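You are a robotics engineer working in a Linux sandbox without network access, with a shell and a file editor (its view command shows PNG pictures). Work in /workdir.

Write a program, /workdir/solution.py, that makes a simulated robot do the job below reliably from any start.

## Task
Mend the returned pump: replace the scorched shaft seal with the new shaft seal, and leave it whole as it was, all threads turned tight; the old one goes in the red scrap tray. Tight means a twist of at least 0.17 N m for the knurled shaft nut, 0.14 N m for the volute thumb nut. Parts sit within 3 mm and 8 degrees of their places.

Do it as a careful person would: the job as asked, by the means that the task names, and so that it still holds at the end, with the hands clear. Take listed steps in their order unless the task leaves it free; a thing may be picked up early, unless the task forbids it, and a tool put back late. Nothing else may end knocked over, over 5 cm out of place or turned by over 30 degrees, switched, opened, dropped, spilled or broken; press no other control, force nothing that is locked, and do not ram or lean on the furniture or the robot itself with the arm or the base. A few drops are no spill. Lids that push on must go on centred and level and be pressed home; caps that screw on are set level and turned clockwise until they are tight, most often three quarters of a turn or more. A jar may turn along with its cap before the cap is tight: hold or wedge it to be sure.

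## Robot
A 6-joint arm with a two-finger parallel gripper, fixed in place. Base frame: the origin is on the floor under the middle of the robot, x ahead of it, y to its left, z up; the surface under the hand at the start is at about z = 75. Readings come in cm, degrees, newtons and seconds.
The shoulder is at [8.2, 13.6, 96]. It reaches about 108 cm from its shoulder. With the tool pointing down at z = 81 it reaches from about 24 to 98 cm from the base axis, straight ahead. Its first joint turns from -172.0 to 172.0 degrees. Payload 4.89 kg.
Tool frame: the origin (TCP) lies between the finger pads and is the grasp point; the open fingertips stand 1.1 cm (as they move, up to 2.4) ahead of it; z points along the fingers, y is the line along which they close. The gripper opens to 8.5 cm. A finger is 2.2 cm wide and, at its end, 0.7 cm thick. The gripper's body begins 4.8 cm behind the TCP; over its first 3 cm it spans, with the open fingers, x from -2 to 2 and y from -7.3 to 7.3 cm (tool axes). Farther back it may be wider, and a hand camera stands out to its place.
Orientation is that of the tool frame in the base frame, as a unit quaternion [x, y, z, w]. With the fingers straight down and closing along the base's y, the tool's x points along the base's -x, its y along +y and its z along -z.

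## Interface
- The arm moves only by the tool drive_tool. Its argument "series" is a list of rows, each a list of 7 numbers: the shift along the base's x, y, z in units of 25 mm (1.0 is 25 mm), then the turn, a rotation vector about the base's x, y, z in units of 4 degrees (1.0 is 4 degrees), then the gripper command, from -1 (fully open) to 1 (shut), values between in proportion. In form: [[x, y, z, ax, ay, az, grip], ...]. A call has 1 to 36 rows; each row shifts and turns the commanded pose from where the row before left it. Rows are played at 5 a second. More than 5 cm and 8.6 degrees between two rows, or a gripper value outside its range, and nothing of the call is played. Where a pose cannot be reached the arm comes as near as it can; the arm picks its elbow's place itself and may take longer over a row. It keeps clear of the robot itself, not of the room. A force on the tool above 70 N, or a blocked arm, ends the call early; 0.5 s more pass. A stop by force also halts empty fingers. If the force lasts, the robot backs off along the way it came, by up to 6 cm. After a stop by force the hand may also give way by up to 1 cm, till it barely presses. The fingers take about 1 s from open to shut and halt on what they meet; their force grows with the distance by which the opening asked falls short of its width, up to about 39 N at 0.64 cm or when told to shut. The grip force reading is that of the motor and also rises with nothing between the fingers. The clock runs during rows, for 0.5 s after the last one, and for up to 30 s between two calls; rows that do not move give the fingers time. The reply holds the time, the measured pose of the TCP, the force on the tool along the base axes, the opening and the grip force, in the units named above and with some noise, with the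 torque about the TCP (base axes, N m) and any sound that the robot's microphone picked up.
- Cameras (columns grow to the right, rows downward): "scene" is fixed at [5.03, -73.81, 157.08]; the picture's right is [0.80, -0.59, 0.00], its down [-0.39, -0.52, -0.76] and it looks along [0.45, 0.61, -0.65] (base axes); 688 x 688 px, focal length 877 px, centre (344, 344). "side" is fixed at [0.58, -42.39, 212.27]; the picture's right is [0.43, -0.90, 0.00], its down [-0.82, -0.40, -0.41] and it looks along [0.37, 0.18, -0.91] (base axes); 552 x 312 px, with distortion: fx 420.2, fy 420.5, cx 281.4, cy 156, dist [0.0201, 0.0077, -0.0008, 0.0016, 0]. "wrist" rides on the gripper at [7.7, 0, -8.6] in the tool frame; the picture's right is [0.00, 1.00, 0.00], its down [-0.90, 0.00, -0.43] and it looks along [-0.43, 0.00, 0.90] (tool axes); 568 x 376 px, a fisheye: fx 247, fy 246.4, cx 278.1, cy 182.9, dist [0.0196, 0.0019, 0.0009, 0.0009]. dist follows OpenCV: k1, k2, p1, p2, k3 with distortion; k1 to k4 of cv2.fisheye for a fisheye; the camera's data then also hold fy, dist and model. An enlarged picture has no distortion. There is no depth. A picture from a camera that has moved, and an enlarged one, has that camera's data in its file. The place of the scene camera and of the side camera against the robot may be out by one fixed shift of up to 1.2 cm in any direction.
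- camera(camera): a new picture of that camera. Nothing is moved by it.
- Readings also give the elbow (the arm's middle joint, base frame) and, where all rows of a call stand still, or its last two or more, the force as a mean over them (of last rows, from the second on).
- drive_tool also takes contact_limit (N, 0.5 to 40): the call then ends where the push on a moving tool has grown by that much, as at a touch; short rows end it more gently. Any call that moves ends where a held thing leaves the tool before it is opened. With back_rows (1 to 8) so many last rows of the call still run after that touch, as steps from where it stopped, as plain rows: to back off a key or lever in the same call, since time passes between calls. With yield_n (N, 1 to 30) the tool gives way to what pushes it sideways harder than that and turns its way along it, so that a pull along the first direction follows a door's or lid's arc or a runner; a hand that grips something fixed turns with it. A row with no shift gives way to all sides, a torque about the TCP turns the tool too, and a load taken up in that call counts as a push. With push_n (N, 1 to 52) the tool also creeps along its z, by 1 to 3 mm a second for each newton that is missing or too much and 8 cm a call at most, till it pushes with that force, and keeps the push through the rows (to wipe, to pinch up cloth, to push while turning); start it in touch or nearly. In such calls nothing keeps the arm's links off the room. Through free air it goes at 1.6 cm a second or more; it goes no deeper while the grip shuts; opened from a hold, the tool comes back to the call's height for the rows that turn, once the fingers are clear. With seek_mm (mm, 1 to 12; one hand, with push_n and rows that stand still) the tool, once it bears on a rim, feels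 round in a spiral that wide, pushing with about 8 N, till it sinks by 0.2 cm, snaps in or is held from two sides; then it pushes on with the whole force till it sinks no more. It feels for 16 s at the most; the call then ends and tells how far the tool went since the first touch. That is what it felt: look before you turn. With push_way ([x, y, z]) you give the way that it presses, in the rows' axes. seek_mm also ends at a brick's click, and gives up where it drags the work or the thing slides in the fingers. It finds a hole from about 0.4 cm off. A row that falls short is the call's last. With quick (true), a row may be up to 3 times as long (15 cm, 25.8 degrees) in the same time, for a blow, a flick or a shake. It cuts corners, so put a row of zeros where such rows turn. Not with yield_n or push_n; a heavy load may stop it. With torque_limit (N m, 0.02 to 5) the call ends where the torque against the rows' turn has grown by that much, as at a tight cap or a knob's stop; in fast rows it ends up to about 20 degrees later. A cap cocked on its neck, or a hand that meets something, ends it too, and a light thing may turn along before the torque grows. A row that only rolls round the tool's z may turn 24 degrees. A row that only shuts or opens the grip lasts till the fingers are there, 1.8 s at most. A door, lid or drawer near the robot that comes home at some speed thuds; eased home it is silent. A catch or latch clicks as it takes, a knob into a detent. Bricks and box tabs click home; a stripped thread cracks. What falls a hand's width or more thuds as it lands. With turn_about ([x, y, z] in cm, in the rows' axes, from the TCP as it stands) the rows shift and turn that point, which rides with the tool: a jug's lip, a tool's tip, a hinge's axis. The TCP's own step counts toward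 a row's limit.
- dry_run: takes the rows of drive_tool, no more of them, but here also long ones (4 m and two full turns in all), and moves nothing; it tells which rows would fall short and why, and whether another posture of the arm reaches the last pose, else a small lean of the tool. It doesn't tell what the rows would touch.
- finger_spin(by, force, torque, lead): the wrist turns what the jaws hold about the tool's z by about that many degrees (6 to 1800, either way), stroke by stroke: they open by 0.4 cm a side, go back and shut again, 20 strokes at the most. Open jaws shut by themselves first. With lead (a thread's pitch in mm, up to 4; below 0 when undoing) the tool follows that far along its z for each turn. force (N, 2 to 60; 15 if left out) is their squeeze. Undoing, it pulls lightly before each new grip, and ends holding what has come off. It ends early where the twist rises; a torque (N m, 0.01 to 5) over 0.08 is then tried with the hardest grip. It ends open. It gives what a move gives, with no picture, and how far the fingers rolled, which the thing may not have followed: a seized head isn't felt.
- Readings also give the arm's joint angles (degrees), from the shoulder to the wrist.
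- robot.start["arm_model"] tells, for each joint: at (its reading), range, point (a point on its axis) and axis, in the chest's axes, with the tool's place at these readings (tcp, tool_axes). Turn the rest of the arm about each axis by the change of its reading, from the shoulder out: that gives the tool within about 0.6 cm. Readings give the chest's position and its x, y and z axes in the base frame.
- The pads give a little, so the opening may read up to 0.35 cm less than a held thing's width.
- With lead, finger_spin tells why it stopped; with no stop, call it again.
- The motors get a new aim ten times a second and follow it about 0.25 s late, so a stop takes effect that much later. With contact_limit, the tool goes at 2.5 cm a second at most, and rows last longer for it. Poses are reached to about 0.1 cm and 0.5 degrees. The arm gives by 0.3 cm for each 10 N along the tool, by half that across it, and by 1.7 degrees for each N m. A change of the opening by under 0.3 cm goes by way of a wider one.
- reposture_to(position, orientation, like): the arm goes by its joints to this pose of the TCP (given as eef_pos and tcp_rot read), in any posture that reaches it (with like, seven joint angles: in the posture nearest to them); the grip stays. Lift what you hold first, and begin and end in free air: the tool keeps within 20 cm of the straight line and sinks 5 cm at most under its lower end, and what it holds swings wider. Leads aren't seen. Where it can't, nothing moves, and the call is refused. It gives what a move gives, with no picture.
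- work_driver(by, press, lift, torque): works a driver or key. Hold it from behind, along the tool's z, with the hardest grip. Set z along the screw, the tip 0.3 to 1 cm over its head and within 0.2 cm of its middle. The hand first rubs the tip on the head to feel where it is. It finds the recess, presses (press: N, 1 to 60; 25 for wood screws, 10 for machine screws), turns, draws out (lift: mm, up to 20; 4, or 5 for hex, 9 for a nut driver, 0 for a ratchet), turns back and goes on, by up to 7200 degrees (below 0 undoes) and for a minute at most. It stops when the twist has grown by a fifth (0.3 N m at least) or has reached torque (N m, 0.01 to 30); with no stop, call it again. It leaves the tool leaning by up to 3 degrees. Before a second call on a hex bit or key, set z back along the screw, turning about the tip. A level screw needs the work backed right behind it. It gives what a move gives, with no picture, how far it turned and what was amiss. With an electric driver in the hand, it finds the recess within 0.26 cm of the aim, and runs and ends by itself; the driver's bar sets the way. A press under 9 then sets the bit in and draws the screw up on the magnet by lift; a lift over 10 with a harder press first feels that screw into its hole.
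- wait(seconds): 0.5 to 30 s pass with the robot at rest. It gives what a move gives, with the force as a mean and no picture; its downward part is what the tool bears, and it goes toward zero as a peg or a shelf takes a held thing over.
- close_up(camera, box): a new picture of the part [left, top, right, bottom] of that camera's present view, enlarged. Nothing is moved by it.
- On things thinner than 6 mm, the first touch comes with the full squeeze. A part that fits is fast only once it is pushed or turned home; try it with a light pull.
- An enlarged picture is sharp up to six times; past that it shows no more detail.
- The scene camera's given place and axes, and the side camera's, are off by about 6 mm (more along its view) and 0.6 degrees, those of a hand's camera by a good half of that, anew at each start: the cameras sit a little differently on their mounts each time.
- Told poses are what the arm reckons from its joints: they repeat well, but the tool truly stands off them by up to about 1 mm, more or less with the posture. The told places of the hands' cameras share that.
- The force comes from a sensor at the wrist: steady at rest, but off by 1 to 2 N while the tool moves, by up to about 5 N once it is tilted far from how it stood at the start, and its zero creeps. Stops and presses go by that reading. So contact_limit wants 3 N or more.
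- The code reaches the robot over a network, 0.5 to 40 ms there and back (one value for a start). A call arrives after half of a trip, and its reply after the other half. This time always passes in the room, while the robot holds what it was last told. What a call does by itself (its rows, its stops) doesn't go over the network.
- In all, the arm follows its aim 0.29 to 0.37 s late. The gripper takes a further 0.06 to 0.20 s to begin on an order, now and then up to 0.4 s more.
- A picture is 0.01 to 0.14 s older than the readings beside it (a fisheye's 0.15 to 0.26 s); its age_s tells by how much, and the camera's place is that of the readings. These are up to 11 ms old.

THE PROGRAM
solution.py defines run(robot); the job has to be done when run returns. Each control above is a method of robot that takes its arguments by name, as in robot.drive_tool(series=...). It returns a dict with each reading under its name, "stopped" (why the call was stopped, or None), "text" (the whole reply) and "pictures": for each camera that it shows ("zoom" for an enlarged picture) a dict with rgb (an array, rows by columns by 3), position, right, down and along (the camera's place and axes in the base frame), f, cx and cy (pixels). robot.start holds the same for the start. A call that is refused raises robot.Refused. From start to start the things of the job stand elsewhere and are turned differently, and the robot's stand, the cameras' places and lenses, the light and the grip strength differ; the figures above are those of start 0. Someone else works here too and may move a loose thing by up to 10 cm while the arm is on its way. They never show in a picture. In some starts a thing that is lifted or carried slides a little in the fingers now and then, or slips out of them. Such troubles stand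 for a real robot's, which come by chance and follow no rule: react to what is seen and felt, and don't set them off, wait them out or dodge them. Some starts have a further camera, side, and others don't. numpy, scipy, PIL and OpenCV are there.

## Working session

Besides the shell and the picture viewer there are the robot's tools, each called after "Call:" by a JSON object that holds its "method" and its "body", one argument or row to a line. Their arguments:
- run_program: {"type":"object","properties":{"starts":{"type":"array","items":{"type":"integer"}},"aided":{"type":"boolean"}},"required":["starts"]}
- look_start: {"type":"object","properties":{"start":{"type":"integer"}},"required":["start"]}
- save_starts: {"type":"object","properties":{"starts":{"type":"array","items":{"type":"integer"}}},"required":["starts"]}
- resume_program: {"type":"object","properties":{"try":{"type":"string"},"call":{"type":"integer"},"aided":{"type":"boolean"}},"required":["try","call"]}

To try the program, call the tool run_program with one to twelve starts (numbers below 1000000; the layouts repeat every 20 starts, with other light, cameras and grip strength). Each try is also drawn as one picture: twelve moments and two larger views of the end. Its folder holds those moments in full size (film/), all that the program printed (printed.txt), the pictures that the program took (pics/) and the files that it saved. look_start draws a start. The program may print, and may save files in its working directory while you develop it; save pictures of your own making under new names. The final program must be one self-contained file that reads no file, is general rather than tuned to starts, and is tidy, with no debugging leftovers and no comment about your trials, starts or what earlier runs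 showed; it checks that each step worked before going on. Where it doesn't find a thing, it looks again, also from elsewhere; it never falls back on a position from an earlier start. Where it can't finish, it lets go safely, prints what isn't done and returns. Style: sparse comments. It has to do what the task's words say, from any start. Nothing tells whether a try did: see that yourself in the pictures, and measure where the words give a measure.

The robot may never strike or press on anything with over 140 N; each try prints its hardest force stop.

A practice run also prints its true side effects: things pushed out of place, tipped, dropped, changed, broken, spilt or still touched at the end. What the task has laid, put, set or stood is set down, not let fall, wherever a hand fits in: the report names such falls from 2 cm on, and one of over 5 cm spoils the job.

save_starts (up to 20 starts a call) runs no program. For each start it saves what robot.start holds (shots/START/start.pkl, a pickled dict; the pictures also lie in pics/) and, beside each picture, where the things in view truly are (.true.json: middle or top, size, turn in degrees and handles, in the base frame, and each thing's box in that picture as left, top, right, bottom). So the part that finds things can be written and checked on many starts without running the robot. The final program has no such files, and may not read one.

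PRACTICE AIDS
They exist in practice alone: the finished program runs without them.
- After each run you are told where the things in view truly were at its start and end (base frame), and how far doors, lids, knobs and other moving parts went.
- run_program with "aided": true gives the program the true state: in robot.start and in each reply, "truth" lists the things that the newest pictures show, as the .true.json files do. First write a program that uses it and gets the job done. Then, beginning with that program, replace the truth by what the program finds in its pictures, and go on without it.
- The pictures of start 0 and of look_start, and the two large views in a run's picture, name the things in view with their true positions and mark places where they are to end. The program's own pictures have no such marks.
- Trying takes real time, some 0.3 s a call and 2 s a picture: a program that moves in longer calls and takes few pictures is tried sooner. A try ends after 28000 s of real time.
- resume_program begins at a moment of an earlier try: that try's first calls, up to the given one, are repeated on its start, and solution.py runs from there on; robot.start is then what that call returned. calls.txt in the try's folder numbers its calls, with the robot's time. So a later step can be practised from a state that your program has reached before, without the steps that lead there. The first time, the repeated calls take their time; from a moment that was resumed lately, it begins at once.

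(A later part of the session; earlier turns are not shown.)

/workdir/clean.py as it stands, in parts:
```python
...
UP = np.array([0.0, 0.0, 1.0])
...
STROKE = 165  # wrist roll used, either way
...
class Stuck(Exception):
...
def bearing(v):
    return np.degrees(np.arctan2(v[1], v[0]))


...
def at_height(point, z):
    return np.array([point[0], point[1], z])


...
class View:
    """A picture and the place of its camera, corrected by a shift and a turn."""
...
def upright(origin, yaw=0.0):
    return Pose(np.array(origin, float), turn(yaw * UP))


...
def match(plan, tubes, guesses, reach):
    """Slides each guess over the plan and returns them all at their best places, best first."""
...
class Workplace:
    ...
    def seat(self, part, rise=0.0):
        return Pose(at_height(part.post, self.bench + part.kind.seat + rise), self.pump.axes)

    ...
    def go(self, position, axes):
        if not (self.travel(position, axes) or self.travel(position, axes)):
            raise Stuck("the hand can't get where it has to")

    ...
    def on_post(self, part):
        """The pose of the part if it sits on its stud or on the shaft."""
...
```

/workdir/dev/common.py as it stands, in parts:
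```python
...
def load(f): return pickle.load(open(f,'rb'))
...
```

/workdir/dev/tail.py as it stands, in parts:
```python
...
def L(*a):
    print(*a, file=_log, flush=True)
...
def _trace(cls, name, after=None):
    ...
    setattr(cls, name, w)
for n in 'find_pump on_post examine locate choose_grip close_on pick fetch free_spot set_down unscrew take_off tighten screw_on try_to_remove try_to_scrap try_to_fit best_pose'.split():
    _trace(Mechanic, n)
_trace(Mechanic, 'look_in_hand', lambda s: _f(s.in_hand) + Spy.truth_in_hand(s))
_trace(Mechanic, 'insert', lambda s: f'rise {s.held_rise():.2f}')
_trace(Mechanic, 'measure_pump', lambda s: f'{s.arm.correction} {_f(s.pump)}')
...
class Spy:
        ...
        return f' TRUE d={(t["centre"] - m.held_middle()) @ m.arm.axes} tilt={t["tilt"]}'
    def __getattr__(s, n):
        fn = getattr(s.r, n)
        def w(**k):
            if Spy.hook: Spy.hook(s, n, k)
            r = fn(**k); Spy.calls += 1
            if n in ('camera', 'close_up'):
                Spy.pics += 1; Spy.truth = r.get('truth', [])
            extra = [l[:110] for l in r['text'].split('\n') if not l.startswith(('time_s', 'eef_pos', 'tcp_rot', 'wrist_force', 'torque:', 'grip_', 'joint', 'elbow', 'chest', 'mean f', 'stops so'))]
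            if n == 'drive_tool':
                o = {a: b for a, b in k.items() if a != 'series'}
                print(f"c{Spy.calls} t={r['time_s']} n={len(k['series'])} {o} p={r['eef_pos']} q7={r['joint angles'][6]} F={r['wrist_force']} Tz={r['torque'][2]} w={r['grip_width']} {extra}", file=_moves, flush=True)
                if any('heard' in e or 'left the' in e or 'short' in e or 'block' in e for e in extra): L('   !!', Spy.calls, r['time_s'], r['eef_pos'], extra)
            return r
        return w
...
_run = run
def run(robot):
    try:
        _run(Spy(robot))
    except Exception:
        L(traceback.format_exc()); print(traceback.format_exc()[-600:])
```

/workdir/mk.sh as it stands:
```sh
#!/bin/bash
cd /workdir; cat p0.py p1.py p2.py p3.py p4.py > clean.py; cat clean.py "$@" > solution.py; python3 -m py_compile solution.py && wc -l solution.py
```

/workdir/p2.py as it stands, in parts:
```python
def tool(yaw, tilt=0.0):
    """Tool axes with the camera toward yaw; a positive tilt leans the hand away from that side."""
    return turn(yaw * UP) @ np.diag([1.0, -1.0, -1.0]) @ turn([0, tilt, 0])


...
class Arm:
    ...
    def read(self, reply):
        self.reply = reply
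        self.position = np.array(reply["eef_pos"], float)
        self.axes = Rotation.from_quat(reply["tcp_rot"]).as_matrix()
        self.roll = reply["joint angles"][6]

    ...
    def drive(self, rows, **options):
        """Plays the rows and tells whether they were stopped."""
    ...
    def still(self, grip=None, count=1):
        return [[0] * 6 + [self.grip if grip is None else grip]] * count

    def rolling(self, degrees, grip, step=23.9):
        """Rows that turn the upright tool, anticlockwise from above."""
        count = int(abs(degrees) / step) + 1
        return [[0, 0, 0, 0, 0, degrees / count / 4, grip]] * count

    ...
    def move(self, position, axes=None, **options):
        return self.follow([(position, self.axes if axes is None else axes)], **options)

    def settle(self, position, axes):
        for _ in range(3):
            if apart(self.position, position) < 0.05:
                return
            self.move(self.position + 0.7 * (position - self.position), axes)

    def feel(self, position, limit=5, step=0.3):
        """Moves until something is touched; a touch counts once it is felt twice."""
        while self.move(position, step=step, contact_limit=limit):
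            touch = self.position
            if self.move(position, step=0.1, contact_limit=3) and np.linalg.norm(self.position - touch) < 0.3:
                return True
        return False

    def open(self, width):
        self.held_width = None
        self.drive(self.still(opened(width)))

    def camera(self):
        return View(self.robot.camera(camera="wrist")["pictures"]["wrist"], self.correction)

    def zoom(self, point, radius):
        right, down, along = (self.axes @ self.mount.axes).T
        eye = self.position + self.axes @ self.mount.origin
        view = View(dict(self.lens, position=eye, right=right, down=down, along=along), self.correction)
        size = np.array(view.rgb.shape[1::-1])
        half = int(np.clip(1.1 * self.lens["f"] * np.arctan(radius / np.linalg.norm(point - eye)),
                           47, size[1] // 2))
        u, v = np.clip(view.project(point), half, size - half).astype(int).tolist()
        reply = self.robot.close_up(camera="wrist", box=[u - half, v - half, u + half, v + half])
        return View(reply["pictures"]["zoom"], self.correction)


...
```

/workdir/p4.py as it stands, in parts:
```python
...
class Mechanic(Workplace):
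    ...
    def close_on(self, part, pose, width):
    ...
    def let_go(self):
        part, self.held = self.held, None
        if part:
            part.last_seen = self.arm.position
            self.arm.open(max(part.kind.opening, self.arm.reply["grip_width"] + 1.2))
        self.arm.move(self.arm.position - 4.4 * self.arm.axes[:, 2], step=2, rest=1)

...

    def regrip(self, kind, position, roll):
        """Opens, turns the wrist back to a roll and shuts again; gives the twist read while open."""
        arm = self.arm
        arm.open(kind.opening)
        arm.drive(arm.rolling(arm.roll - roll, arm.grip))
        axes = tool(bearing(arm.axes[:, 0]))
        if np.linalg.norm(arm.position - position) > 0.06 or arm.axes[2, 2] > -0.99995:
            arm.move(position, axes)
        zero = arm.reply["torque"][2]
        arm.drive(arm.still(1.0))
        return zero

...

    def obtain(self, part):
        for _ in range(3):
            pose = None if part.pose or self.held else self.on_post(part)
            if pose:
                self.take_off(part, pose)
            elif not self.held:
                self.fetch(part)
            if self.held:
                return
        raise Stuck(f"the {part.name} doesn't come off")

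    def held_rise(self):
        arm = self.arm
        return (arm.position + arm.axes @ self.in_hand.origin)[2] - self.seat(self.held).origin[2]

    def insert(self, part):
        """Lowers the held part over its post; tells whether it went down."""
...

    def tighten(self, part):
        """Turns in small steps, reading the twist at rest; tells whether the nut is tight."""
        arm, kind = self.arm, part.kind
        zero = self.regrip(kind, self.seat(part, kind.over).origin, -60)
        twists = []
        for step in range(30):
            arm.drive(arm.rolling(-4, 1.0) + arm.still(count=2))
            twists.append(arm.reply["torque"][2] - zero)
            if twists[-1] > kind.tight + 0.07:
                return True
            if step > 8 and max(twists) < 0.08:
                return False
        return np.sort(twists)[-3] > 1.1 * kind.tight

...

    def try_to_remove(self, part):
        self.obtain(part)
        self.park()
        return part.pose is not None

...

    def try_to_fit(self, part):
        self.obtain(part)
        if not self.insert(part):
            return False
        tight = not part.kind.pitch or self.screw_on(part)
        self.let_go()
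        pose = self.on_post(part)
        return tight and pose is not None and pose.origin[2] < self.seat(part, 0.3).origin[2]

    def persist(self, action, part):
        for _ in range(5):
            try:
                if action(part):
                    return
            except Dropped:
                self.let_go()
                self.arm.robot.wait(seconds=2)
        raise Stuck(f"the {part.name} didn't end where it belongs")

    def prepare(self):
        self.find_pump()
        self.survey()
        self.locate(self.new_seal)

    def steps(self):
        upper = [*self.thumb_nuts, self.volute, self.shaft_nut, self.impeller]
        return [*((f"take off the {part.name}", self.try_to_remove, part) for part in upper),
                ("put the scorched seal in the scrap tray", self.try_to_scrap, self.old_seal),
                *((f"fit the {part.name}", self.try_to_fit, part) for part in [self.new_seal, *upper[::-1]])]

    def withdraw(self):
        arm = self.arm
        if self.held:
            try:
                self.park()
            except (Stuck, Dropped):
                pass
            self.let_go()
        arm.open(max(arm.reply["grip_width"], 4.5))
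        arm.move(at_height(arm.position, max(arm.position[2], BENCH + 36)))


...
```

```bash
cd /workdir && f(){ awk -F'[c ]' -v a=$1 -v b=$2 '$2>=a && $2<=b' runs/013_start3/moves.txt | cut -c1-150 | sed 's/the commanded pose is now.*//; s/\[\]$//; s/: the torque.*//; s/t=[0-9.]* //' ; }; f 483 530; echo; f 548 600
```

```text
c483 n=10 {'contact_limit': 5} p=[16.72, -56.92, 98.55] q7=-47.6 F=[0.4, -1.5, 0.6] Tz=0.02 w=2.2 ['stopped in row 8: the force on the tool ch
c484 n=12 {'contact_limit': 3} p=[16.72, -56.92, 98.55] q7=-47.6 F=[-0.1, -0.9, 1.0] Tz=0.03 w=2.2 ['stopped in row 4: the force on the tool c
c485 n=5 {} p=[16.62, -56.93, 98.54] q7=-164.8 F=[1.2, -0.7, -0.4] Tz=-0.27 w=2.2 
c486 n=14 {'torque_limit': 0.12} p=[16.68, -56.91, 98.46] q7=164.7 F=[0.0, -0.3, -3.0] Tz=0.04 w=2.2 
c487 n=1 {} p=[16.65, -56.91, 98.55] q7=164.7 F=[0.3, -0.7, 0.0] Tz=0.02 w=3.29 
c488 n=14 {} p=[16.65, -56.9, 98.55] q7=-165.1 F=[-0.1, -0.4, 0.1] Tz=0.01 w=3.29 
c489 n=1 {} p=[16.63, -56.99, 98.39] q7=-164.9 F=[0.3, -0.2, 0.3] Tz=0.02 w=3.29 
c490 n=1 {} p=[16.63, -56.98, 98.39] q7=-164.8 F=[0.1, -0.5, 0.0] Tz=0.02 w=2.2 
c491 n=14 {'torque_limit': 0.12} p=[16.67, -56.97, 98.29] q7=165.0 F=[2.6, -1.3, 0.1] Tz=0.03 w=2.2 
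c492 n=1 {} p=[16.69, -57.0, 98.42] q7=165.1 F=[0.1, -0.4, -0.1] Tz=0.02 w=3.36 
c493 n=14 {} p=[16.69, -56.99, 98.41] q7=-164.9 F=[0.5, -0.5, -0.1] Tz=0.01 w=3.36 
c494 n=1 {} p=[16.58, -56.96, 98.31] q7=-165.1 F=[0.0, -0.3, 0.0] Tz=0.01 w=3.36 
c495 n=1 {} p=[16.62, -56.97, 98.32] q7=-165.1 F=[1.8, -1.5, 0.4] Tz=0.01 w=2.2 
c496 n=14 {'torque_limit': 0.12} p=[16.67, -56.98, 98.21] q7=164.8 F=[2.8, 1.2, 0.6] Tz=0.03 w=2.2 
c497 n=1 {} p=[16.56, -57.03, 98.29] q7=164.8 F=[0.5, -0.6, 0.2] Tz=0.01 w=3.29 
c498 n=14 {} p=[16.57, -57.02, 98.29] q7=-164.9 F=[0.1, -0.3, 0.0] Tz=0.02 w=3.29 
c499 n=1 {} p=[16.58, -56.93, 98.19] q7=-164.8 F=[0.5, -1.2, -0.1] Tz=0.02 w=3.29 
c500 n=1 {} p=[16.62, -56.94, 98.2] q7=-164.8 F=[2.2, -1.0, 0.2] Tz=0.01 w=2.2 
c501 n=14 {'torque_limit': 0.12} p=[16.66, -56.95, 98.13] q7=165.2 F=[3.2, 1.3, 0.4] Tz=0.04 w=2.2 
c502 n=1 {} p=[16.65, -56.98, 98.17] q7=164.8 F=[0.1, -0.1, -0.2] Tz=0.02 w=3.33 
c503 n=14 {} p=[16.65, -56.98, 98.16] q7=-164.7 F=[0.1, -0.7, 0.2] Tz=0.01 w=3.33 
c504 n=1 {} p=[16.64, -56.97, 98.17] q7=-164.7 F=[-0.6, -0.3, 0.4] Tz=0.03 w=2.2 
c505 n=14 {'torque_limit': 0.12} p=[16.66, -56.96, 98.09] q7=165.1 F=[2.3, -2.4, 0.1] Tz=0.04 w=2.2 
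c506 n=1 {} p=[16.67, -56.96, 98.17] q7=165.2 F=[0.1, -0.9, -0.2] Tz=0.01 w=3.29 
c507 n=14 {} p=[16.61, -56.95, 98.19] q7=-165.0 F=[0.1, -0.4, 0.0] Tz=0.01 w=3.29 
c508 n=1 {} p=[16.62, -56.96, 97.96] q7=-165.0 F=[0.4, -0.5, 0.1] Tz=0.01 w=3.29 
c509 n=1 {} p=[16.61, -57.03, 98.06] q7=-165.0 F=[0.6, -1.8, 0.8] Tz=0.01 w=2.2 
c510 n=14 {'torque_limit': 0.12} p=[16.69, -57.05, 97.95] q7=164.9 F=[2.9, -1.7, 0.1] Tz=0.04 w=2.2 
c511 n=1 {} p=[16.61, -57.0, 97.98] q7=164.9 F=[0.4, -0.2, 0.0] Tz=0.01 w=3.33 
c512 n=14 {} p=[16.62, -57.0, 98.0] q7=-164.8 F=[0.6, -0.4, 0.0] Tz=0.02 w=3.33 
c513 n=1 {} p=[16.61, -57.0, 98.01] q7=-164.7 F=[0.2, -0.5, 0.3] Tz=0.02 w=3.33 
c514 n=1 {} p=[16.63, -57.01, 97.93] q7=-164.7 F=[1.0, -1.2, 1.1] Tz=0.01 w=2.2 
c515 n=14 {'torque_limit': 0.12} p=[16.69, -56.97, 97.83] q7=146.0 F=[0.4, 0.3, -0.4] Tz=-0.06 w=2.13 ['stopped in row 14
c516 n=1 {} p=[16.69, -56.97, 97.83] q7=145.6 F=[0.2, -0.5, 0.0] Tz=0.02 w=3.33 
c517 n=9 {} p=[16.68, -56.97, 97.83] q7=-59.9 F=[0.4, -0.6, 0.0] Tz=0.02 w=3.33 
c518 n=1 {} p=[16.68, -56.97, 97.83] q7=-59.8 F=[0.6, -0.6, -0.4] Tz=0.01 w=3.33 
c519 n=1 {} p=[16.73, -56.95, 97.81] q7=-59.9 F=[2.5, 3.1, 0.1] Tz=0.04 w=2.13 
c520 n=3 {} p=[16.73, -56.94, 97.81] q7=-56.2 F=[3.1, 0.3, 0.4] Tz=0.09 w=2.13 
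c521 n=3 {} p=[16.72, -56.95, 97.81] q7=-52.3 F=[3.0, 0.9, -0.4] Tz=0.1 w=2.13 
c522 n=3 {} p=[16.71, -56.96, 97.81] q7=-48.2 F=[3.3, 1.3, 0.0] Tz=0.09 w=2.13 
c523 n=3 {} p=[16.71, -56.96, 97.81] q7=-44.2 F=[3.1, 1.0, 0.1] Tz=0.13 w=2.13 
c524 n=3 {} p=[16.7, -56.97, 97.81] q7=-40.2 F=[1.4, 2.3, -0.1] Tz=0.14 w=2.13 
c525 n=3 {} p=[16.7, -56.97, 97.81] q7=-36.4 F=[0.7, 2.3, 0.2] Tz=0.18 w=2.13 
c526 n=3 {} p=[16.69, -56.98, 97.81] q7=-32.4 F=[1.7, 2.6, 0.3] Tz=0.22 w=2.13 
c527 n=3 {} p=[16.69, -56.98, 97.81] q7=-28.2 F=[1.8, 3.1, -0.1] Tz=0.24 w=2.17 
c528 n=1 {} p=[16.68, -57.08, 97.93] q7=-27.8 F=[0.2, -0.4, 0.2] Tz=0.01 w=3.44 
c529 n=4 {} p=[16.68, -57.02, 102.28] q7=-27.8 F=[0.2, -0.2, -0.4] Tz=0.0 w=3.44 
c530 n=1 {} p=[16.68, -57.02, 102.29] q7=-27.8 F=[0.0, -0.6, -0.3] Tz=0.0 w=3.33 

c548 n=1 {} p=[24.44, -49.34, 100.14] q7=-39.2 F=[0.6, -0.8, 0.2] Tz=0.01 w=2.13 
c549 n=10 {'contact_limit': 5} p=[24.37, -49.3, 98.47] q7=-39.3 F=[0.5, -0.7, 0.6] Tz=0.03 w=2.13 ['stopped in row 8: the force on the tool ch
c550 n=12 {'contact_limit': 3} p=[24.37, -49.3, 98.47] q7=-39.3 F=[0.2, -0.6, 0.6] Tz=0.02 w=2.13 ['stopped in row 4: the force on the tool ch
c551 n=6 {} p=[24.3, -49.3, 98.43] q7=-164.5 F=[-1.9, 0.5, -1.7] Tz=-0.38 w=2.17 
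c552 n=14 {'torque_limit': 0.12} p=[24.32, -49.26, 98.33] q7=164.6 F=[-2.9, 0.4, -2.0] Tz=0.04 w=2.13 
c553 n=1 {} p=[24.44, -49.33, 98.46] q7=165.2 F=[0.0, -1.1, 0.0] Tz=0.0 w=3.33 
c554 n=14 {} p=[24.46, -49.33, 98.46] q7=-164.9 F=[-0.1, -0.5, -0.5] Tz=0.0 w=3.33 
c555 n=1 {} p=[24.23, -49.36, 98.37] q7=-165.1 F=[-0.1, -0.8, 0.0] Tz=0.01 w=3.33 
c556 n=1 {} p=[24.26, -49.36, 98.38] q7=-165.3 F=[2.5, 0.0, 0.5] Tz=0.04 w=2.13 
c557 n=14 {'torque_limit': 0.12} p=[24.35, -49.32, 98.29] q7=164.8 F=[4.0, 1.4, 0.0] Tz=0.03 w=2.13 
c558 n=1 {} p=[24.36, -49.32, 98.29] q7=165.0 F=[0.3, -0.1, 0.1] Tz=0.02 w=3.33 
c559 n=14 {} p=[24.25, -49.37, 98.44] q7=-165.5 F=[0.1, -0.2, 0.0] Tz=0.03 w=3.33 
c560 n=1 {} p=[24.28, -49.35, 98.32] q7=-165.4 F=[0.5, -0.5, 0.1] Tz=0.01 w=3.33 
c561 n=1 {} p=[24.31, -49.36, 98.32] q7=-165.2 F=[1.2, -0.9, 0.2] Tz=0.02 w=2.13 
c562 n=14 {'torque_limit': 0.12} p=[24.35, -49.36, 98.25] q7=164.9 F=[3.1, 0.5, -0.3] Tz=0.03 w=2.13 
c563 n=1 {} p=[24.25, -49.31, 98.29] q7=164.7 F=[0.2, -0.3, -0.2] Tz=0.01 w=3.33 
c564 n=14 {} p=[24.27, -49.31, 98.28] q7=-164.8 F=[0.4, -0.4, -0.1] Tz=0.02 w=3.33 
c565 n=1 {} p=[24.24, -49.42, 98.3] q7=-164.8 F=[0.2, -0.3, -0.3] Tz=0.01 w=3.33 
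c566 n=1 {} p=[24.27, -49.42, 98.31] q7=-164.7 F=[1.3, -0.5, 0.3] Tz=0.03 w=2.13 
c567 n=14 {'torque_limit': 0.12} p=[24.45, -49.36, 98.23] q7=135.2 F=[1.1, -0.9, 0.1] Tz=-0.06 w=2.13 ['stopped in row 14
c568 n=1 {} p=[24.46, -49.36, 98.23] q7=134.3 F=[-0.1, -0.2, -0.1] Tz=0.01 w=3.33 
c569 n=9 {} p=[24.46, -49.36, 98.23] q7=-59.8 F=[0.7, -0.7, -0.3] Tz=0.02 w=3.33 
c570 n=1 {} p=[24.24, -49.39, 97.84] q7=-59.9 F=[0.3, -0.7, 0.3] Tz=0.03 w=3.33 
c571 n=1 {} p=[24.31, -49.21, 97.86] q7=-60.0 F=[1.1, 3.0, 1.1] Tz=0.03 w=2.2 
c572 n=3 {} p=[24.31, -49.22, 97.86] q7=-56.1 F=[1.3, 5.2, 0.9] Tz=0.07 w=2.2 
c573 n=3 {} p=[24.31, -49.22, 97.85] q7=-52.2 F=[1.0, 5.6, 1.2] Tz=0.05 w=2.2 
c574 n=3 {} p=[24.31, -49.22, 97.85] q7=-48.0 F=[1.1, 5.4, 1.0] Tz=0.07 w=2.2 
c575 n=3 {} p=[24.31, -49.22, 97.85] q7=-43.9 F=[1.0, 4.5, 0.0] Tz=0.05 w=2.2 
c576 n=3 {} p=[24.31, -49.22, 97.85] q7=-39.9 F=[1.5, 5.3, 1.4] Tz=0.06 w=2.2 
c577 n=3 {} p=[24.31, -49.22, 97.85] q7=-36.1 F=[1.6, 5.0, 1.2] Tz=0.08 w=2.2 
c578 n=3 {} p=[24.31, -49.22, 97.85] q7=-32.0 F=[1.4, 5.5, 1.3] Tz=0.06 w=2.2 
c579 n=3 {} p=[24.31, -49.23, 97.84] q7=-27.9 F=[2.0, 5.3, 1.5] Tz=0.06 w=2.2 
c580 n=3 {} p=[24.31, -49.23, 97.84] q7=-24.1 F=[1.6, 5.0, 1.4] Tz=0.06 w=2.2 
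c581 n=3 {} p=[24.31, -49.23, 97.84] q7=-20.1 F=[1.9, 5.0, 1.3] Tz=0.08 w=2.2 
c582 n=1 {} p=[24.32, -49.23, 97.84] q7=-20.1 F=[0.1, -0.5, 0.0] Tz=0.02 w=3.33 
c583 n=7 {} p=[24.27, -49.41, 97.83] q7=-164.8 F=[0.5, -0.2, -0.1] Tz=0.01 w=3.33 
c584 n=1 {} p=[24.27, -49.39, 98.12] q7=-164.7 F=[0.0, -0.5, -0.6] Tz=0.0 w=3.33 
c585 n=1 {} p=[24.27, -49.38, 98.14] q7=-164.6 F=[0.3, -0.8, -0.3] Tz=0.0 w=2.17 
c586 n=14 {'torque_limit': 0.12} p=[24.26, -49.39, 98.14] q7=-162.0 F=[-0.1, -0.2, -0.1] Tz=-0.07 w=2.13 ['stopped in row 2
c587 n=1 {} p=[24.26, -49.39, 98.14] q7=-162.7 F=[0.4, -0.6, -0.3] Tz=0.02 w=3.33 
c588 n=5 {} p=[24.26, -49.4, 98.14] q7=-60.0 F=[0.6, -0.1, -0.2] Tz=0.01 w=3.33 
c589 n=1 {} p=[24.28, -49.3, 97.93] q7=-60.2 F=[0.3, -0.3, -0.3] Tz=0.01 w=3.33 
c590 n=1 {} p=[24.33, -49.24, 97.85] q7=-60.1 F=[1.3, 2.0, 0.3] Tz=0.01 w=2.2 
c591 n=3 {} p=[24.32, -49.24, 97.85] q7=-56.1 F=[1.2, 3.3, 0.9] Tz=0.06 w=2.2 
c592 n=3 {} p=[24.32, -49.25, 97.85] q7=-52.0 F=[1.1, 3.5, 1.2] Tz=0.08 w=2.2 
c593 n=3 {} p=[24.32, -49.25, 97.85] q7=-48.2 F=[1.4, 1.8, 0.2] Tz=0.05 w=2.2 
c594 n=3 {} p=[24.32, -49.25, 97.85] q7=-44.2 F=[1.3, 3.6, 0.9] Tz=0.06 w=2.2 
c595 n=3 {} p=[24.32, -49.25, 97.85] q7=-40.3 F=[1.2, 2.7, 0.5] Tz=0.08 w=2.2 
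c596 n=3 {} p=[24.32, -49.26, 97.84] q7=-36.3 F=[0.7, 2.3, 0.1] Tz=0.06 w=2.2 
c597 n=3 {} p=[24.32, -49.26, 97.84] q7=-32.0 F=[1.5, 2.9, 0.3] Tz=0.07 w=2.2 
c598 n=3 {} p=[24.32, -49.26, 97.84] q7=-28.0 F=[1.2, 3.1, 0.0] Tz=0.07 w=2.2 
c599 n=3 {} p=[24.31, -49.26, 97.84] q7=-24.2 F=[1.3, 3.0, 0.0] Tz=0.08 w=2.2 
c600 n=3 {} p=[24.31, -49.27, 97.84] q7=-20.2 F=[1.8, 3.2, 0.3] Tz=0.08 w=2.2 
```

```bash
cd /workdir && cat > solution.py <<'E'
import numpy as np
np.set_printoptions(precision=2, suppress=True, linewidth=200)
def run(robot):
    print(robot.start['text'][:400])
    r=robot.camera(camera='wrist')
    print(list(r.keys()))
    for t in r['truth']: print({k:v for k,v in t.items() if k not in('box',)})
    robot.drive_tool(series=[[0,0,0,0,0,0,0]]+[[0,0,1,0,0,0,0]]*3)
    r=robot.close_up(camera='scene',box=[250,250,450,450])
    print(list(r.keys()))
    r=robot.camera(camera='wrist')
E
```

```text
(no output)
```

Call:
{"method": "resume_program", "body": {
  "try": "013_start3",
  "call": 582,
  "aided": true
}}

```text
start 3: the program ran to its end; ended at 1026 s after 4 calls; force stops 0; side effects: none; picture: runs/014_start3/film.png
truly, at the start (base frame, cm): new shaft seal middle [26.6, -43.2, 75.9], turned -17.0 degrees; pump volute middle [19.7, -52.2, 94.1], turned -135.0 degrees; volute thumb nut middle [24.3, -49.2, 95.8], turned -135.0 degrees; volute thumb nut middle [16.7, -56.9, 95.8], turned -135.0 degrees; red scrap tray top [11.3, -73.5, 75.4], turned -135.0 degrees
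truly, at the end (base frame, cm): new shaft seal middle [20.5, -53.0, 91.9], turned 12.0 degrees; open impeller middle [20.5, -53.1, 93.7], turned -138.0 degrees; pump volute middle [19.6, -52.3, 94.2], turned -135.0 degrees; knurled shaft nut middle [20.5, -53.0, 95.4], turned -132.0 degrees; volute thumb nut middle [24.3, -49.2, 96.1], turned -3.0 degrees; volute thumb nut middle [16.7, -56.9, 95.8], turned 13.0 degrees; red scrap tray top [11.3, -73.5, 75.4], turned -135.0 degrees; leaflet middle [52.1, -59.3, 88.3], turned -133.0 degrees; red scrap tray middle [11.3, -73.5, 76.7], turned -135.0 degrees
time_s: 1023.9
eef_pos: [24.31, -49.24, 97.82]
tcp_rot: [0.532, 0.847, 0.002, -0.002]
wrist_force: [0.1, -0.5, 0.0]
mean force: [0.39, -0.56, 0.05]
torque: [0.06, 0.0, 0.02]
grip_width: 3.33
grip_force: 0.0
joint angles: [-84.4, 7.0, 0.0, 107.3, 114.0, 90.0, -20.1]
elbow: [7.2, -5.09, 138.19]
joints allow a turn about the tool's z of: [190.0, -150.0]
chest position: [-0.0, 0.03, 96.0]
chest axes: 
['stopped', 'text', 'taken', 'truth', 'pictures']
{'name': 'new shaft seal', 'centre': [20.5, -53.0, 91.9], 'size': [2.6, 2.6, 1.8], 'yaw': 12.0, 'tilt': 0, 'foot_top_z': [91.0, 92.8]}
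{'name': 'pump volute', 'centre': [19.6, -52.3, 94.2], 'size': [12.8, 9.3, 6.2], 'yaw': -135.0, 'tilt': 1, 'foot_top_z': [90.9, 97.5]}
{'name': 'knurled shaft nut', 'centre': [20.5, -53.0, 95.4], 'size': [2.4, 2.4, 1.7], 'yaw': -132.0, 'tilt': 0, 'foot_top_z': [94.6, 96.3]}
{'name': 'volute thumb nut', 'centre': [24.3, -49.2, 96.1], 'size': [2.2, 2.2, 1.7], 'yaw': -3.0, 'tilt': 0, 'foot_top_z': [95.2, 96.9]}
{'name': 'volute thumb nut', 'centre': [16.7, -56.9, 95.8], 'size': [2.2, 2.2, 1.7], 'yaw': 13.0, 'tilt': 0, 'foot_top_z': [95.0, 96.7]}
{'name': 'scorched shaft seal', 'centre': [11.3, -73.6, 76.3], 'size': [2.6, 2.6, 1.8], 'yaw': -134.0, 'tilt': 0, 'foot_top_z': [75.4, 77.2]}
{'name': 'red scrap tray', 'top': [11.3, -73.5, 75.4], 'size': [11.8, 8.8], 'yaw': -135.0}
{'name': 'leaflet', 'centre': [52.1, -59.3, 88.3], 'size': [42.0, 19.3, 26.5], 'yaw': -133.0, 'tilt': 0, 'foot_top_z': [75.0, 101.5]}
{'name': 'red scrap tray', 'centre': [11.3, -73.5, 76.7], 'size': [13.0, 10.0, 3.5], 'yaw': -135.0, 'tilt': 0, 'foot_top_z': [75.0, 78.5]}
['stopped', 'text', '3.44 times; it has an f, cx and cy of its own', 'truth', 'pictures']
```

```bash
cd /workdir; ls runs | tail -3; grep -v best_pose runs/013_start3/log.txt | grep -n -i "volute" | tail -14 | cut -c1-230; cat > solution.py <<'E'
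import numpy as np
def run(robot):
    r=robot.camera(camera='wrist')
    for t in r['truth']:
        if 'volute' in t['name']: print({k:v for k,v in t.items() if k not in('box',)})
    r=robot.camera(camera='scene')
    for t in r['truth']:
        if 'volute' in t['name']: print({k:v for k,v in t.items() if k not in('box',)})
E
```

```text
012_start5
013_start3
014_start3
28:    [262 c148 p27] close_on [volute P([ 20.45 -53.18  97.17] z=[0. 0. 1.] yaw=-45.1 fit=0.00) 4.4] -> True 
29:  [265 c149 p27] take_off [volute P([ 20.41 -53.18  97.36] z=[0. 0. 1.] yaw=-44.8 fit=0.38)] -> None 
32:    [276 c156 p29] examine [volute [ 26.17 -30.58  78.23]] -> P([ 26.33 -30.75  81.17] z=[0. 0. 1.] yaw=-44.2 fit=0.56) 
34:[276 c156 p29] try_to_remove [volute] -> True 
111:        [681 c392 p65] examine [volute [ 26.33 -30.75  78.07]] -> P([ 26.38 -30.77  81.17] z=[0. 0. 1.] yaw=-44.1 fit=0.60) 
112:      [681 c392 p65] locate [volute] -> None 
113:      [681 c392 p65] choose_grip [volute []] -> [R(136,0) 4.4] 
114:      [686 c395 p66] examine [volute [ 26.38 -30.77  78.07]] -> P([ 26.34 -30.74  81.17] z=[0. 0. 1.] yaw=-44.2 fit=0.56) 
116:      [692 c400 p67] close_on [volute P([ 26.34 -30.74  81.17] z=[0. 0. 1.] yaw=-44.2 fit=0.56) 4.4] -> True 
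117:    [692 c400 p67] pick [volute] -> False 
118:  [692 c400 p67] fetch [volute] -> None 
120:  [709 c409 p68] insert [volute] -> True rise 0.00
121:  [714 c414 p69] on_post [volute] -> P([ 20.41 -53.2   97.27] z=[0. 0. 1.] yaw=-45.2 fit=0.42) 
122:[714 c414 p69] try_to_fit [volute] -> True 
```

Call:
{"method": "resume_program", "body": {
  "try": "013_start3",
  "call": 484,
  "aided": true
}}

```text
start 3: the program ran to its end; ended at 844 s after 2 calls; force stops 0; side effects: sr nut is still touched; picture: runs/015_start3/film.png
truly, at the start (base frame, cm): new shaft seal middle [26.6, -43.2, 75.9], turned -17.0 degrees; pump volute middle [19.7, -52.2, 94.1], turned -135.0 degrees; volute thumb nut middle [24.3, -49.2, 95.8], turned -135.0 degrees; volute thumb nut middle [16.7, -56.9, 95.8], turned -135.0 degrees; red scrap tray top [11.3, -73.5, 75.4], turned -135.0 degrees
truly, at the end (base frame, cm): new shaft seal middle [20.5, -53.0, 91.9], turned 12.0 degrees; pump volute middle [19.6, -52.2, 94.1], turned -135.0 degrees; volute thumb nut middle [34.7, -47.5, 75.8], turned -120.0 degrees; volute thumb nut middle [16.7, -56.9, 96.4], turned 163.0 degrees; scorched shaft seal middle [11.3, -73.6, 76.3], turned -134.0 degrees; red scrap tray top [11.3, -73.5, 75.4], turned -135.0 degrees; red scrap tray middle [11.3, -73.5, 76.7], turned -135.0 degrees; leaflet middle [52.1, -59.3, 88.3], turned -133.0 degrees
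{'name': 'pump volute', 'centre': [19.6, -52.2, 94.1], 'size': [12.8, 9.3, 6.2], 'yaw': -135.0, 'tilt': 0, 'foot_top_z': [91.0, 97.2]}
{'name': 'volute thumb nut', 'centre': [34.7, -47.5, 75.8], 'size': [2.2, 2.2, 1.7], 'yaw': -120.0, 'tilt': 0, 'foot_top_z': [75.0, 76.7]}
{'name': 'volute thumb nut', 'centre': [16.7, -56.9, 96.4], 'size': [2.2, 2.2, 1.7], 'yaw': 163.0, 'tilt': 0, 'foot_top_z': [95.6, 97.3]}
{'name': 'pump volute', 'centre': [19.6, -52.2, 94.1], 'size': [12.8, 9.3, 6.2], 'yaw': -135.0, 'tilt': 0, 'foot_top_z': [91.0, 97.2]}
{'name': 'volute thumb nut', 'centre': [34.7, -47.5, 75.8], 'size': [2.2, 2.2, 1.7], 'yaw': -120.0, 'tilt': 0, 'foot_top_z': [75.0, 76.7]}
{'name': 'volute thumb nut', 'centre': [16.7, -56.9, 96.4], 'size': [2.2, 2.2, 1.7], 'yaw': 163.0, 'tilt': 0, 'foot_top_z': [95.6, 97.3]}
```

Call:
{"method": "resume_program", "body": {
  "try": "013_start3",
  "call": 531,
  "aided": true
}}

```text
start 3: the program ran to its end; ended at 937 s after 2 calls; force stops 0; side effects: none; picture: runs/016_start3/film.png
truly, at the start (base frame, cm): new shaft seal middle [26.6, -43.2, 75.9], turned -17.0 degrees; pump volute middle [19.7, -52.2, 94.1], turned -135.0 degrees; volute thumb nut middle [24.3, -49.2, 95.8], turned -135.0 degrees; volute thumb nut middle [16.7, -56.9, 95.8], turned -135.0 degrees; red scrap tray top [11.3, -73.5, 75.4], turned -135.0 degrees
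truly, at the end (base frame, cm): pump volute middle [19.6, -52.3, 94.2], turned -135.0 degrees; knurled shaft nut middle [20.5, -53.0, 95.4], turned -132.0 degrees; volute thumb nut middle [34.7, -47.5, 75.8], turned -120.0 degrees; volute thumb nut middle [16.7, -56.9, 95.8], turned 13.0 degrees; scorched shaft seal middle [11.3, -73.6, 76.3], turned -134.0 degrees; red scrap tray top [11.3, -73.5, 75.4], turned -135.0 degrees; red scrap tray middle [11.3, -73.5, 76.7], turned -135.0 degrees; leaflet middle [52.1, -59.3, 88.3], turned -133.0 degrees
{'name': 'pump volute', 'centre': [19.6, -52.3, 94.2], 'size': [12.8, 9.3, 6.2], 'yaw': -135.0, 'tilt': 2, 'foot_top_z': [90.9, 97.5]}
{'name': 'volute thumb nut', 'centre': [34.7, -47.5, 75.8], 'size': [2.2, 2.2, 1.7], 'yaw': -120.0, 'tilt': 0, 'foot_top_z': [75.0, 76.7]}
{'name': 'volute thumb nut', 'centre': [16.7, -56.9, 95.8], 'size': [2.2, 2.2, 1.7], 'yaw': 13.0, 'tilt': 0, 'foot_top_z': [95.0, 96.7]}
{'name': 'pump volute', 'centre': [19.6, -52.3, 94.2], 'size': [12.8, 9.3, 6.2], 'yaw': -135.0, 'tilt': 2, 'foot_top_z': [90.9, 97.5]}
{'name': 'volute thumb nut', 'centre': [34.7, -47.5, 75.8], 'size': [2.2, 2.2, 1.7], 'yaw': -120.0, 'tilt': 0, 'foot_top_z': [75.0, 76.7]}
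{'name': 'volute thumb nut', 'centre': [16.7, -56.9, 95.8], 'size': [2.2, 2.2, 1.7], 'yaw': 13.0, 'tilt': 0, 'foot_top_z': [95.0, 96.7]}
```

```bash
cd /workdir && cat > /tmp/b.py <<'E'
import json,glob,re,numpy as np
np.set_printoptions(precision=3, suppress=True, linewidth=200)
mv={}
for l in open('runs/013_start3/moves.txt'):
    m=re.match(r'c(\d+) .*? p=(\[.*?\])',l); mv[int(m[1])]=np.array(eval(m[2]))
A=[];B=[];N=[]
for f in sorted(glob.glob('runs/013_start3/pics/*.json')):
    n=int(f.split('/')[-1][:3]); d=json.load(open(f))
    if n==0 or 'scene' in f or 'side' in f: continue
    k=max(c for c in mv if c<n)
    told=np.array([d[x] for x in('right','down','along')]).T
    A.append(np.hstack([told,np.eye(3)])); B.append(np.array(d['position'])-mv[k]); N.append((n,mv[k]))
x=np.linalg.lstsq(np.vstack(A),np.concatenate(B),rcond=None)[0]; print(x)
r=np.array([b-a@x for a,b in zip(A,B)]); print(r.std(0), np.abs(r).max(0))
for (n,p),e in list(zip(N,r))[::4]: print(n,p,e)
E
python3 /tmp/b.py; f(){ awk -F'[c ]' -v a=$1 -v b=$2 '$2>=a && $2<=b' runs/013_start3/moves.txt | cut -c1-150 | sed 's/the commanded pose is now.*//; s/\[\]$//; s/: the torque.*//; s/t=[0-9.]* //' ; }; f 372 388
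```

```text
[ -1.529   1.215 -17.209   2.696   4.467  -9.666]
[12.531 13.164 12.543] [31.683 42.877 27.446]
2 [ 20.25 -54.18 115.01] [-1.6   -2.839  2.264]
9 [ 20.06 -53.61 105.98] [-4.791 -4.484  2.261]
16 [ 20.12 -53.51 106.02] [-6.514 -6.405  0.176]
23 [ 20.38 -53.19 100.74] [-2.75  -6.971  7.582]
38 [ 24.28 -49.41  98.49] [-6.472 -6.323 16.718]
107 [ 16.65 -56.93  98.18] [ 15.338   6.955 -13.584]
169 [ 20.47 -53.14  97.56] [ 10.041  10.401 -12.935]
190 [ 20.45 -53.17  97.96] [ 3.183 20.194 -9.402]
246 [ 11.34 -73.73  79.57] [26.287 29.482  5.024]
268 [ 16.75 -40.03  77.85] [21.021  4.171  7.459]
285 [ 20.58 -53.13  99.18] [-11.822 -23.137  -9.798]
297 [ 40.32 -33.43 102.12] [-31.665 -42.796   2.313]
310 [ 20.56 -53.12 100.27] [-10.366   8.199 -18.123]
328 [ 40.22 -41.96  78.63] [-22.256 -13.695  23.345]
349 [ 20.49 -53.18  98.09] [ 17.174  17.235 -17.152]
372 [ 20.45 -53.16  97.56] [ 17.208   8.686 -13.046]
442 [ 30.67 -38.25  80.8 ] [-6.884  4.998 23.602]
465 [ 36.65 -39.    77.47] [-18.838 -16.691  27.446]
486 [ 16.62 -56.93  98.54] [-2.669 -2.614  5.903]
494 [ 16.69 -56.99  98.41] [ 17.474  12.608 -12.211]
515 [ 16.63 -57.01  97.93] [ 10.988  15.567 -14.813]
535 [ 34.66 -47.62 102.14] [-20.455 -11.756   0.868]
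600 [ 24.31 -49.26  97.84] [  7.73   -0.927 -17.722]
c372 n=14 {'torque_limit': 0.12} p=[20.45, -53.12, 97.5] q7=29.7 F=[-1.8, -4.7, -0.1] Tz=-0.02 w=2.36 ['stopped in row 10
c373 n=1 {} p=[20.45, -53.13, 97.5] q7=28.8 F=[0.4, 0.2, 0.5] Tz=0.02 w=3.51 
c374 n=4 {} p=[20.51, -52.92, 97.5] q7=-61.7 F=[-0.1, 0.2, 0.3] Tz=0.01 w=3.51 
c375 n=1 {} p=[20.5, -53.24, 97.49] q7=-61.9 F=[-0.3, 0.2, 0.1] Tz=0.02 w=3.51 
c376 n=1 {} p=[20.58, -53.09, 97.48] q7=-61.9 F=[2.0, 4.8, 1.1] Tz=0.0 w=2.36 
c377 n=3 {} p=[20.54, -53.08, 97.48] q7=-58.1 F=[0.5, 6.1, 1.1] Tz=0.05 w=2.32 
c378 n=3 {} p=[20.55, -53.09, 97.47] q7=-54.0 F=[1.9, 5.1, 1.2] Tz=0.06 w=2.32 
c379 n=3 {} p=[20.56, -53.1, 97.47] q7=-50.0 F=[1.7, 5.2, 1.2] Tz=0.06 w=2.32 
c380 n=3 {} p=[20.56, -53.12, 97.47] q7=-46.2 F=[1.1, 2.4, 0.6] Tz=0.09 w=2.32 
c381 n=3 {} p=[20.54, -53.1, 97.47] q7=-42.1 F=[3.9, 2.7, 0.7] Tz=0.14 w=2.32 
c382 n=3 {} p=[20.54, -53.12, 97.47] q7=-38.2 F=[0.5, 2.0, -0.1] Tz=0.13 w=2.32 
c383 n=3 {} p=[20.55, -53.13, 97.46] q7=-34.3 F=[3.3, 2.0, 0.4] Tz=0.21 w=2.32 
c384 n=3 {} p=[20.54, -53.18, 97.47] q7=-30.6 F=[1.4, 3.0, 0.3] Tz=0.23 w=2.36 
c385 n=3 {} p=[20.52, -53.17, 97.47] q7=-26.6 F=[0.9, 3.7, 0.5] Tz=0.29 w=2.36 
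c386 n=1 {} p=[20.52, -53.17, 97.47] q7=-26.5 F=[0.4, 0.3, 0.5] Tz=0.03 w=3.59 
c387 n=4 {} p=[20.44, -53.22, 101.82] q7=-26.1 F=[0.0, -0.1, -0.2] Tz=0.01 w=3.59 
c388 n=1 {} p=[20.44, -53.22, 101.81] q7=-26.1 F=[-0.2, 0.0, -0.1] Tz=0.01 w=3.55 
```

```bash
cd /workdir && cat > /tmp/b.py <<'E'
import json,glob,re,numpy as np
np.set_printoptions(precision=3, suppress=True, linewidth=200)
mv={}
for l in open('runs/013_start3/moves.txt'):
    m=re.match(r'c(\d+) .*? p=(\[.*?\])',l); mv[int(m[1])]=np.array(eval(m[2]))
calls=[int(l.split()[0]) for l in open('runs/013_start3/calls.txt') if 'camera' in l or 'close_up' in l]
fs=sorted((f for f in glob.glob('runs/013_start3/pics/*.json') if '/000_' not in f))
print(len(calls),len(fs))
A=[];B=[];N=[]
for n,f in zip(calls,fs):
    d=json.load(open(f))
    k=max(c for c in mv if c<n)
    told=np.array([d[x] for x in('right','down','along')]).T
    A.append(np.hstack([told,np.eye(3)])); B.append(np.array(d['position'])-mv[k]); N.append((n,mv[k]))
x=np.linalg.lstsq(np.vstack(A),np.concatenate(B),rcond=None)[0]; print(x)
r=np.array([b-a@x for a,b in zip(A,B)]); print(r.std(0), np.abs(r).max(0))
for (n,p),e in list(zip(N,r))[::4]: print(n,p,e)
E
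python3 /tmp/b.py
```

```text
91 91
[  0.007  -3.225 -11.084  -0.032  -0.112   0.045]
[0.015 0.014 0.017] [0.046 0.035 0.058]
2 [ 20.25 -54.18 115.01] [ 0.017  0.005 -0.008]
8 [ 20.06 -53.61 105.98] [-0.017  0.009 -0.007]
14 [ 16.2  -57.39 103.96] [ 0.005 -0.001 -0.035]
20 [ 19.99 -53.53 106.06] [ 0.014 -0.001 -0.016]
32 [ 20.42 -53.2  112.94] [ 0.009 -0.004 -0.002]
85 [ 34.57 -47.41  82.33] [0.002 0.011 0.008]
137 [ 33.13 -40.21  82.35] [-0.014  0.002  0.005]
156 [ 26.25 -30.46  86.31] [ 0.006  0.009 -0.022]
207 [ 40.19 -41.77  82.33] [ 0.017  0.006 -0.02 ]
227 [ 40.31 -33.32  83.05] [ 0.012 -0.012 -0.013]
243 [ 11.33 -73.74  87.1 ] [ 0.033 -0.004  0.01 ]
254 [ 11.25 -73.7  102.15] [0.01  0.    0.012]
266 [ 16.52 -40.04  79.24] [0.001 0.009 0.018]
283 [ 20.58 -53.12  99.69] [0.015 0.011 0.019]
303 [ 40.29 -33.4   78.66] [-0.021 -0.032  0.003]
325 [ 40.27 -41.93  82.22] [-0.017  0.017  0.032]
392 [ 26.4  -30.74 102.12] [-0.005  0.021  0.014]
414 [ 20.43 -53.17 102.63] [-0.002  0.014  0.018]
434 [ 16.56 -56.99 102.18] [-0.008  0.017  0.004]
442 [ 30.67 -38.25  80.8 ] [ 0.012 -0.014  0.007]
462 [ 36.56 -38.53  77.66] [-0.014 -0.025  0.021]
481 [ 16.77 -56.88 100.71] [0.011 0.015 0.022]
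543 [ 34.67 -47.66  77.84] [-0.013 -0.006  0.005]
```

```bash
cd /workdir && python3 - <<'E'
import re
def sub(fn, a, b):
    s=open(fn).read(); assert s.count(a)==1,(fn,a,s.count(a)); open(fn,'w').write(s.replace(a,b))
sub('p2.py','''    def camera(self):
        return View(self.robot.camera(camera="wrist")["pictures"]["wrist"], self.correction)
''','''    def view(self, picture):
        """A picture of the hand's camera, placed by the TCP reading to which all moves refer."""
        lever = View(picture).axes @ (self.mount.origin @ self.mount.axes)
        return View(dict(picture, position=self.position + lever), self.correction)

    def camera(self):
        return self.view(self.robot.camera(camera="wrist")["pictures"]["wrist"])
''')
sub('p2.py','''        eye = self.position + self.axes @ self.mount.origin
        view = View(dict(self.lens, position=eye, right=right, down=down, along=along), self.correction)
''','''        view = self.view(dict(self.lens, right=right, down=down, along=along))
''')
sub('p2.py','np.linalg.norm(point - eye)','np.linalg.norm(point - view.eye)')
sub('p2.py','return View(reply["pictures"]["zoom"], self.correction)','return self.view(reply["pictures"]["zoom"])')

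s=open('p4.py').read()
a=s.index('    def regrip('); b=s.index('    def obtain(')
s=s[:a]+'''    def reach_for(self, part, rise):
        """Lowers the open jaws around a part on its post."""
        arm, kind = self.arm, part.kind
        position, axes = self.seat(part, rise + kind.over).origin, tool(self.yaw)
        arm.open(kind.opening)
        self.go(position + (2.5 + kind.lift / 3) * UP, axes)
        arm.feel(position + 0.6 * UP, step=0.5)
        arm.settle(position + 0.6 * UP, axes)
        arm.feel(position)

    def regrip(self, part, rise, roll):
        """Opens, turns the wrist to a roll and grips the nut again; gives the twist read while open."""
        arm, position = self.arm, self.seat(part, rise + part.kind.over).origin
        arm.open(part.kind.opening)
        arm.drive(arm.rolling(arm.roll - roll, arm.grip))
        if np.linalg.norm(arm.position - position) > 0.06 or arm.axes[2, 2] > -0.99995:
            arm.move(position, tool(bearing(arm.axes[:, 0])))
        zero = arm.reply["torque"][2]
        arm.drive(arm.still(1.0))
        return zero

    def unscrew(self, part, rise):
        arm, kind = self.arm, part.kind
        for _ in range(16):
            self.regrip(part, rise, STROKE)
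            arm.drive(arm.rolling(2 * STROKE, 1.0))
            rise = min(rise + kind.pitch * STROKE / 180, 6.2 * kind.pitch)
            if rise > 5.4 * kind.pitch:
                if not arm.move(arm.position + 0.6 * UP, step=0.2, contact_limit=5):
                    return
        raise Stuck(f"the {part.name} doesn't come undone")

    def take_off(self, part, pose):
        arm, kind = self.arm, part.kind
        rise = pose.origin[2] - self.seat(part).origin[2]
        rise *= rise > 0.35
        pose = self.seat(part, rise)
        self.reach_for(part, rise)
        if kind.pitch:
            self.unscrew(part, rise)
            pose = upright(arm.position - kind.over * UP)
        if not self.close_on(part, pose, kind.width):
            self.let_go()
            return
        clear = at_height(arm.position, self.seat(part, kind.lift + kind.over + 0.5).origin[2])
        if arm.move(clear, step=0.5, contact_limit=15) and arm.move(clear, step=0.3, contact_limit=20):
            self.let_go()

'''+s[b:]
a=s.index('    def tighten('); b=s.index('    def try_to_remove(')
s=s[:a]+'''    def run_down(self, part):
        """Screws the held nut on, but stops short of its seat."""
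        arm, rise, left = self.arm, self.held_rise(), 5.3 * 360
        while True:
            stroke = min(STROKE - arm.roll, left)
            left -= stroke
            if arm.drive(arm.rolling(-stroke, 1.0), torque_limit=0.12) or left <= 0:
                return
            rise = max(rise - part.kind.pitch * stroke / 360, 0)
            self.regrip(part, rise, -STROKE)

    def tighten(self, part):
        """Turns a nut by up to a third of a turn, reading the twist at rest; tells whether it is tight."""
        arm, enough = self.arm, part.kind.tight + 0.1
        self.reach_for(part, 0)
        zero, twists = self.regrip(part, 0, -60), [0.0]
        while twists[-1] < enough and len(twists) < 40 and arm.roll < 60:
            arm.drive(arm.rolling(-12 if twists[-1] < 0.1 else -4, 1.0) + arm.still(count=2))
            twists.append(arm.reply["torque"][2] - zero)
        arm.open(part.kind.opening)
        self.let_go()
        return twists[-1] >= enough or np.sum(np.array(twists) > 1.15 * part.kind.tight) >= 12

    def sits(self, part, slack):
        pose = self.on_post(part)
        return pose is not None and pose.origin[2] < self.seat(part, slack).origin[2]

'''+s[b:]
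a=s.index('    def try_to_fit('); b=s.index('    def prepare(')
s=s[:a]+'''    def try_to_fit(self, part):
        self.obtain(part)
        if not self.insert(part):
            return False
        if part.kind.pitch:
            self.run_down(part)
        self.let_go()
        return self.sits(part, 0.45)

    def try_to_tighten(self, *nuts):
        """Works the nuts in turn: one thumb nut tightened alone would cock the volute."""
        tight = any(all([self.tighten(nut) for nut in nuts]) for _ in range(8))
        amiss = [nut for nut in nuts if not self.sits(nut, 0.25)]
        for nut in amiss:
            self.persist(self.try_to_fit, nut)
        return tight and not amiss

    def persist(self, action, *parts):
        for _ in range(5):
            try:
                if action(*parts):
                    return
            except Dropped:
                self.let_go()
                self.arm.robot.wait(seconds=2)
        raise Stuck(f"the {parts[0].name} didn't end as it should")

'''+s[b:]
a=s.index('    def steps('); b=s.index('    def withdraw(')
s=s[:a]+'''    def steps(self):
        def each(wording, action, *parts):
            return [(wording.format(part.name), action, part) for part in parts]

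        return [*each("take off the {}", self.try_to_remove, *self.thumb_nuts, self.volute, self.shaft_nut,
                      self.impeller),
                *each("put the {} in the scrap tray", self.try_to_scrap, self.old_seal),
                *each("fit the {}", self.try_to_fit, self.new_seal, self.impeller, self.shaft_nut),
                *each("tighten the {}", self.try_to_tighten, self.shaft_nut),
                *each("fit the {}", self.try_to_fit, self.volute, *self.thumb_nuts),
                ("tighten the thumb nuts", self.try_to_tighten, *self.thumb_nuts)]

'''+s[b:]
open('p4.py','w').write(s)

sub('dev/tail.py','tighten screw_on try_to_remove','run_down try_to_tighten try_to_remove')
sub('dev/tail.py',"_trace(Mechanic, 'insert'","_trace(Mechanic, 'tighten', lambda s: 'Tz ' + ' '.join(f'{t*100:.0f}' for t in Spy.take()))\n_trace(Mechanic, 'insert'")
sub('dev/tail.py',"    def __getattr__(s, n):","""    twists = []
    @staticmethod
    def take():
        t, Spy.twists = Spy.twists, []
        return t
    def __getattr__(s, n):""")
sub('dev/tail.py',"                o = {a: b","                if len(k['series']) == 3 and k['series'][0][5] and not k['series'][1][5]: Spy.twists.append(r['torque'][2])\n                o = {a: b")
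sub('dev/tail.py',"""        _run(Spy(robot))
""","""        _run(Spy(robot))
        for t in Spy.truth:
            if 'volute' in t['name'] or 'nut' in t['name']: L('END', t['name'], t['tilt'], t['foot_top_z'])
""")
E
./mk.sh dev/tail.py
cat > lg.sh <<'E'
#!/bin/bash
# condensed log of a run
grep -v "best_pose\| examine \| locate \|choose_grip\|close_on\| pick \| fetch \|free_spot\| take_off \| unscrew \|set_down\|look_in_hand\|try_to.*True\|run_down" $1/log.txt | sed 's/z=\[ *-\?0\. *-\?0\. *1\. *\]//; s/  */ /g' | cut -c1-${2:-170}
E
chmod +x lg.sh
```

```text
1343 solution.py
```

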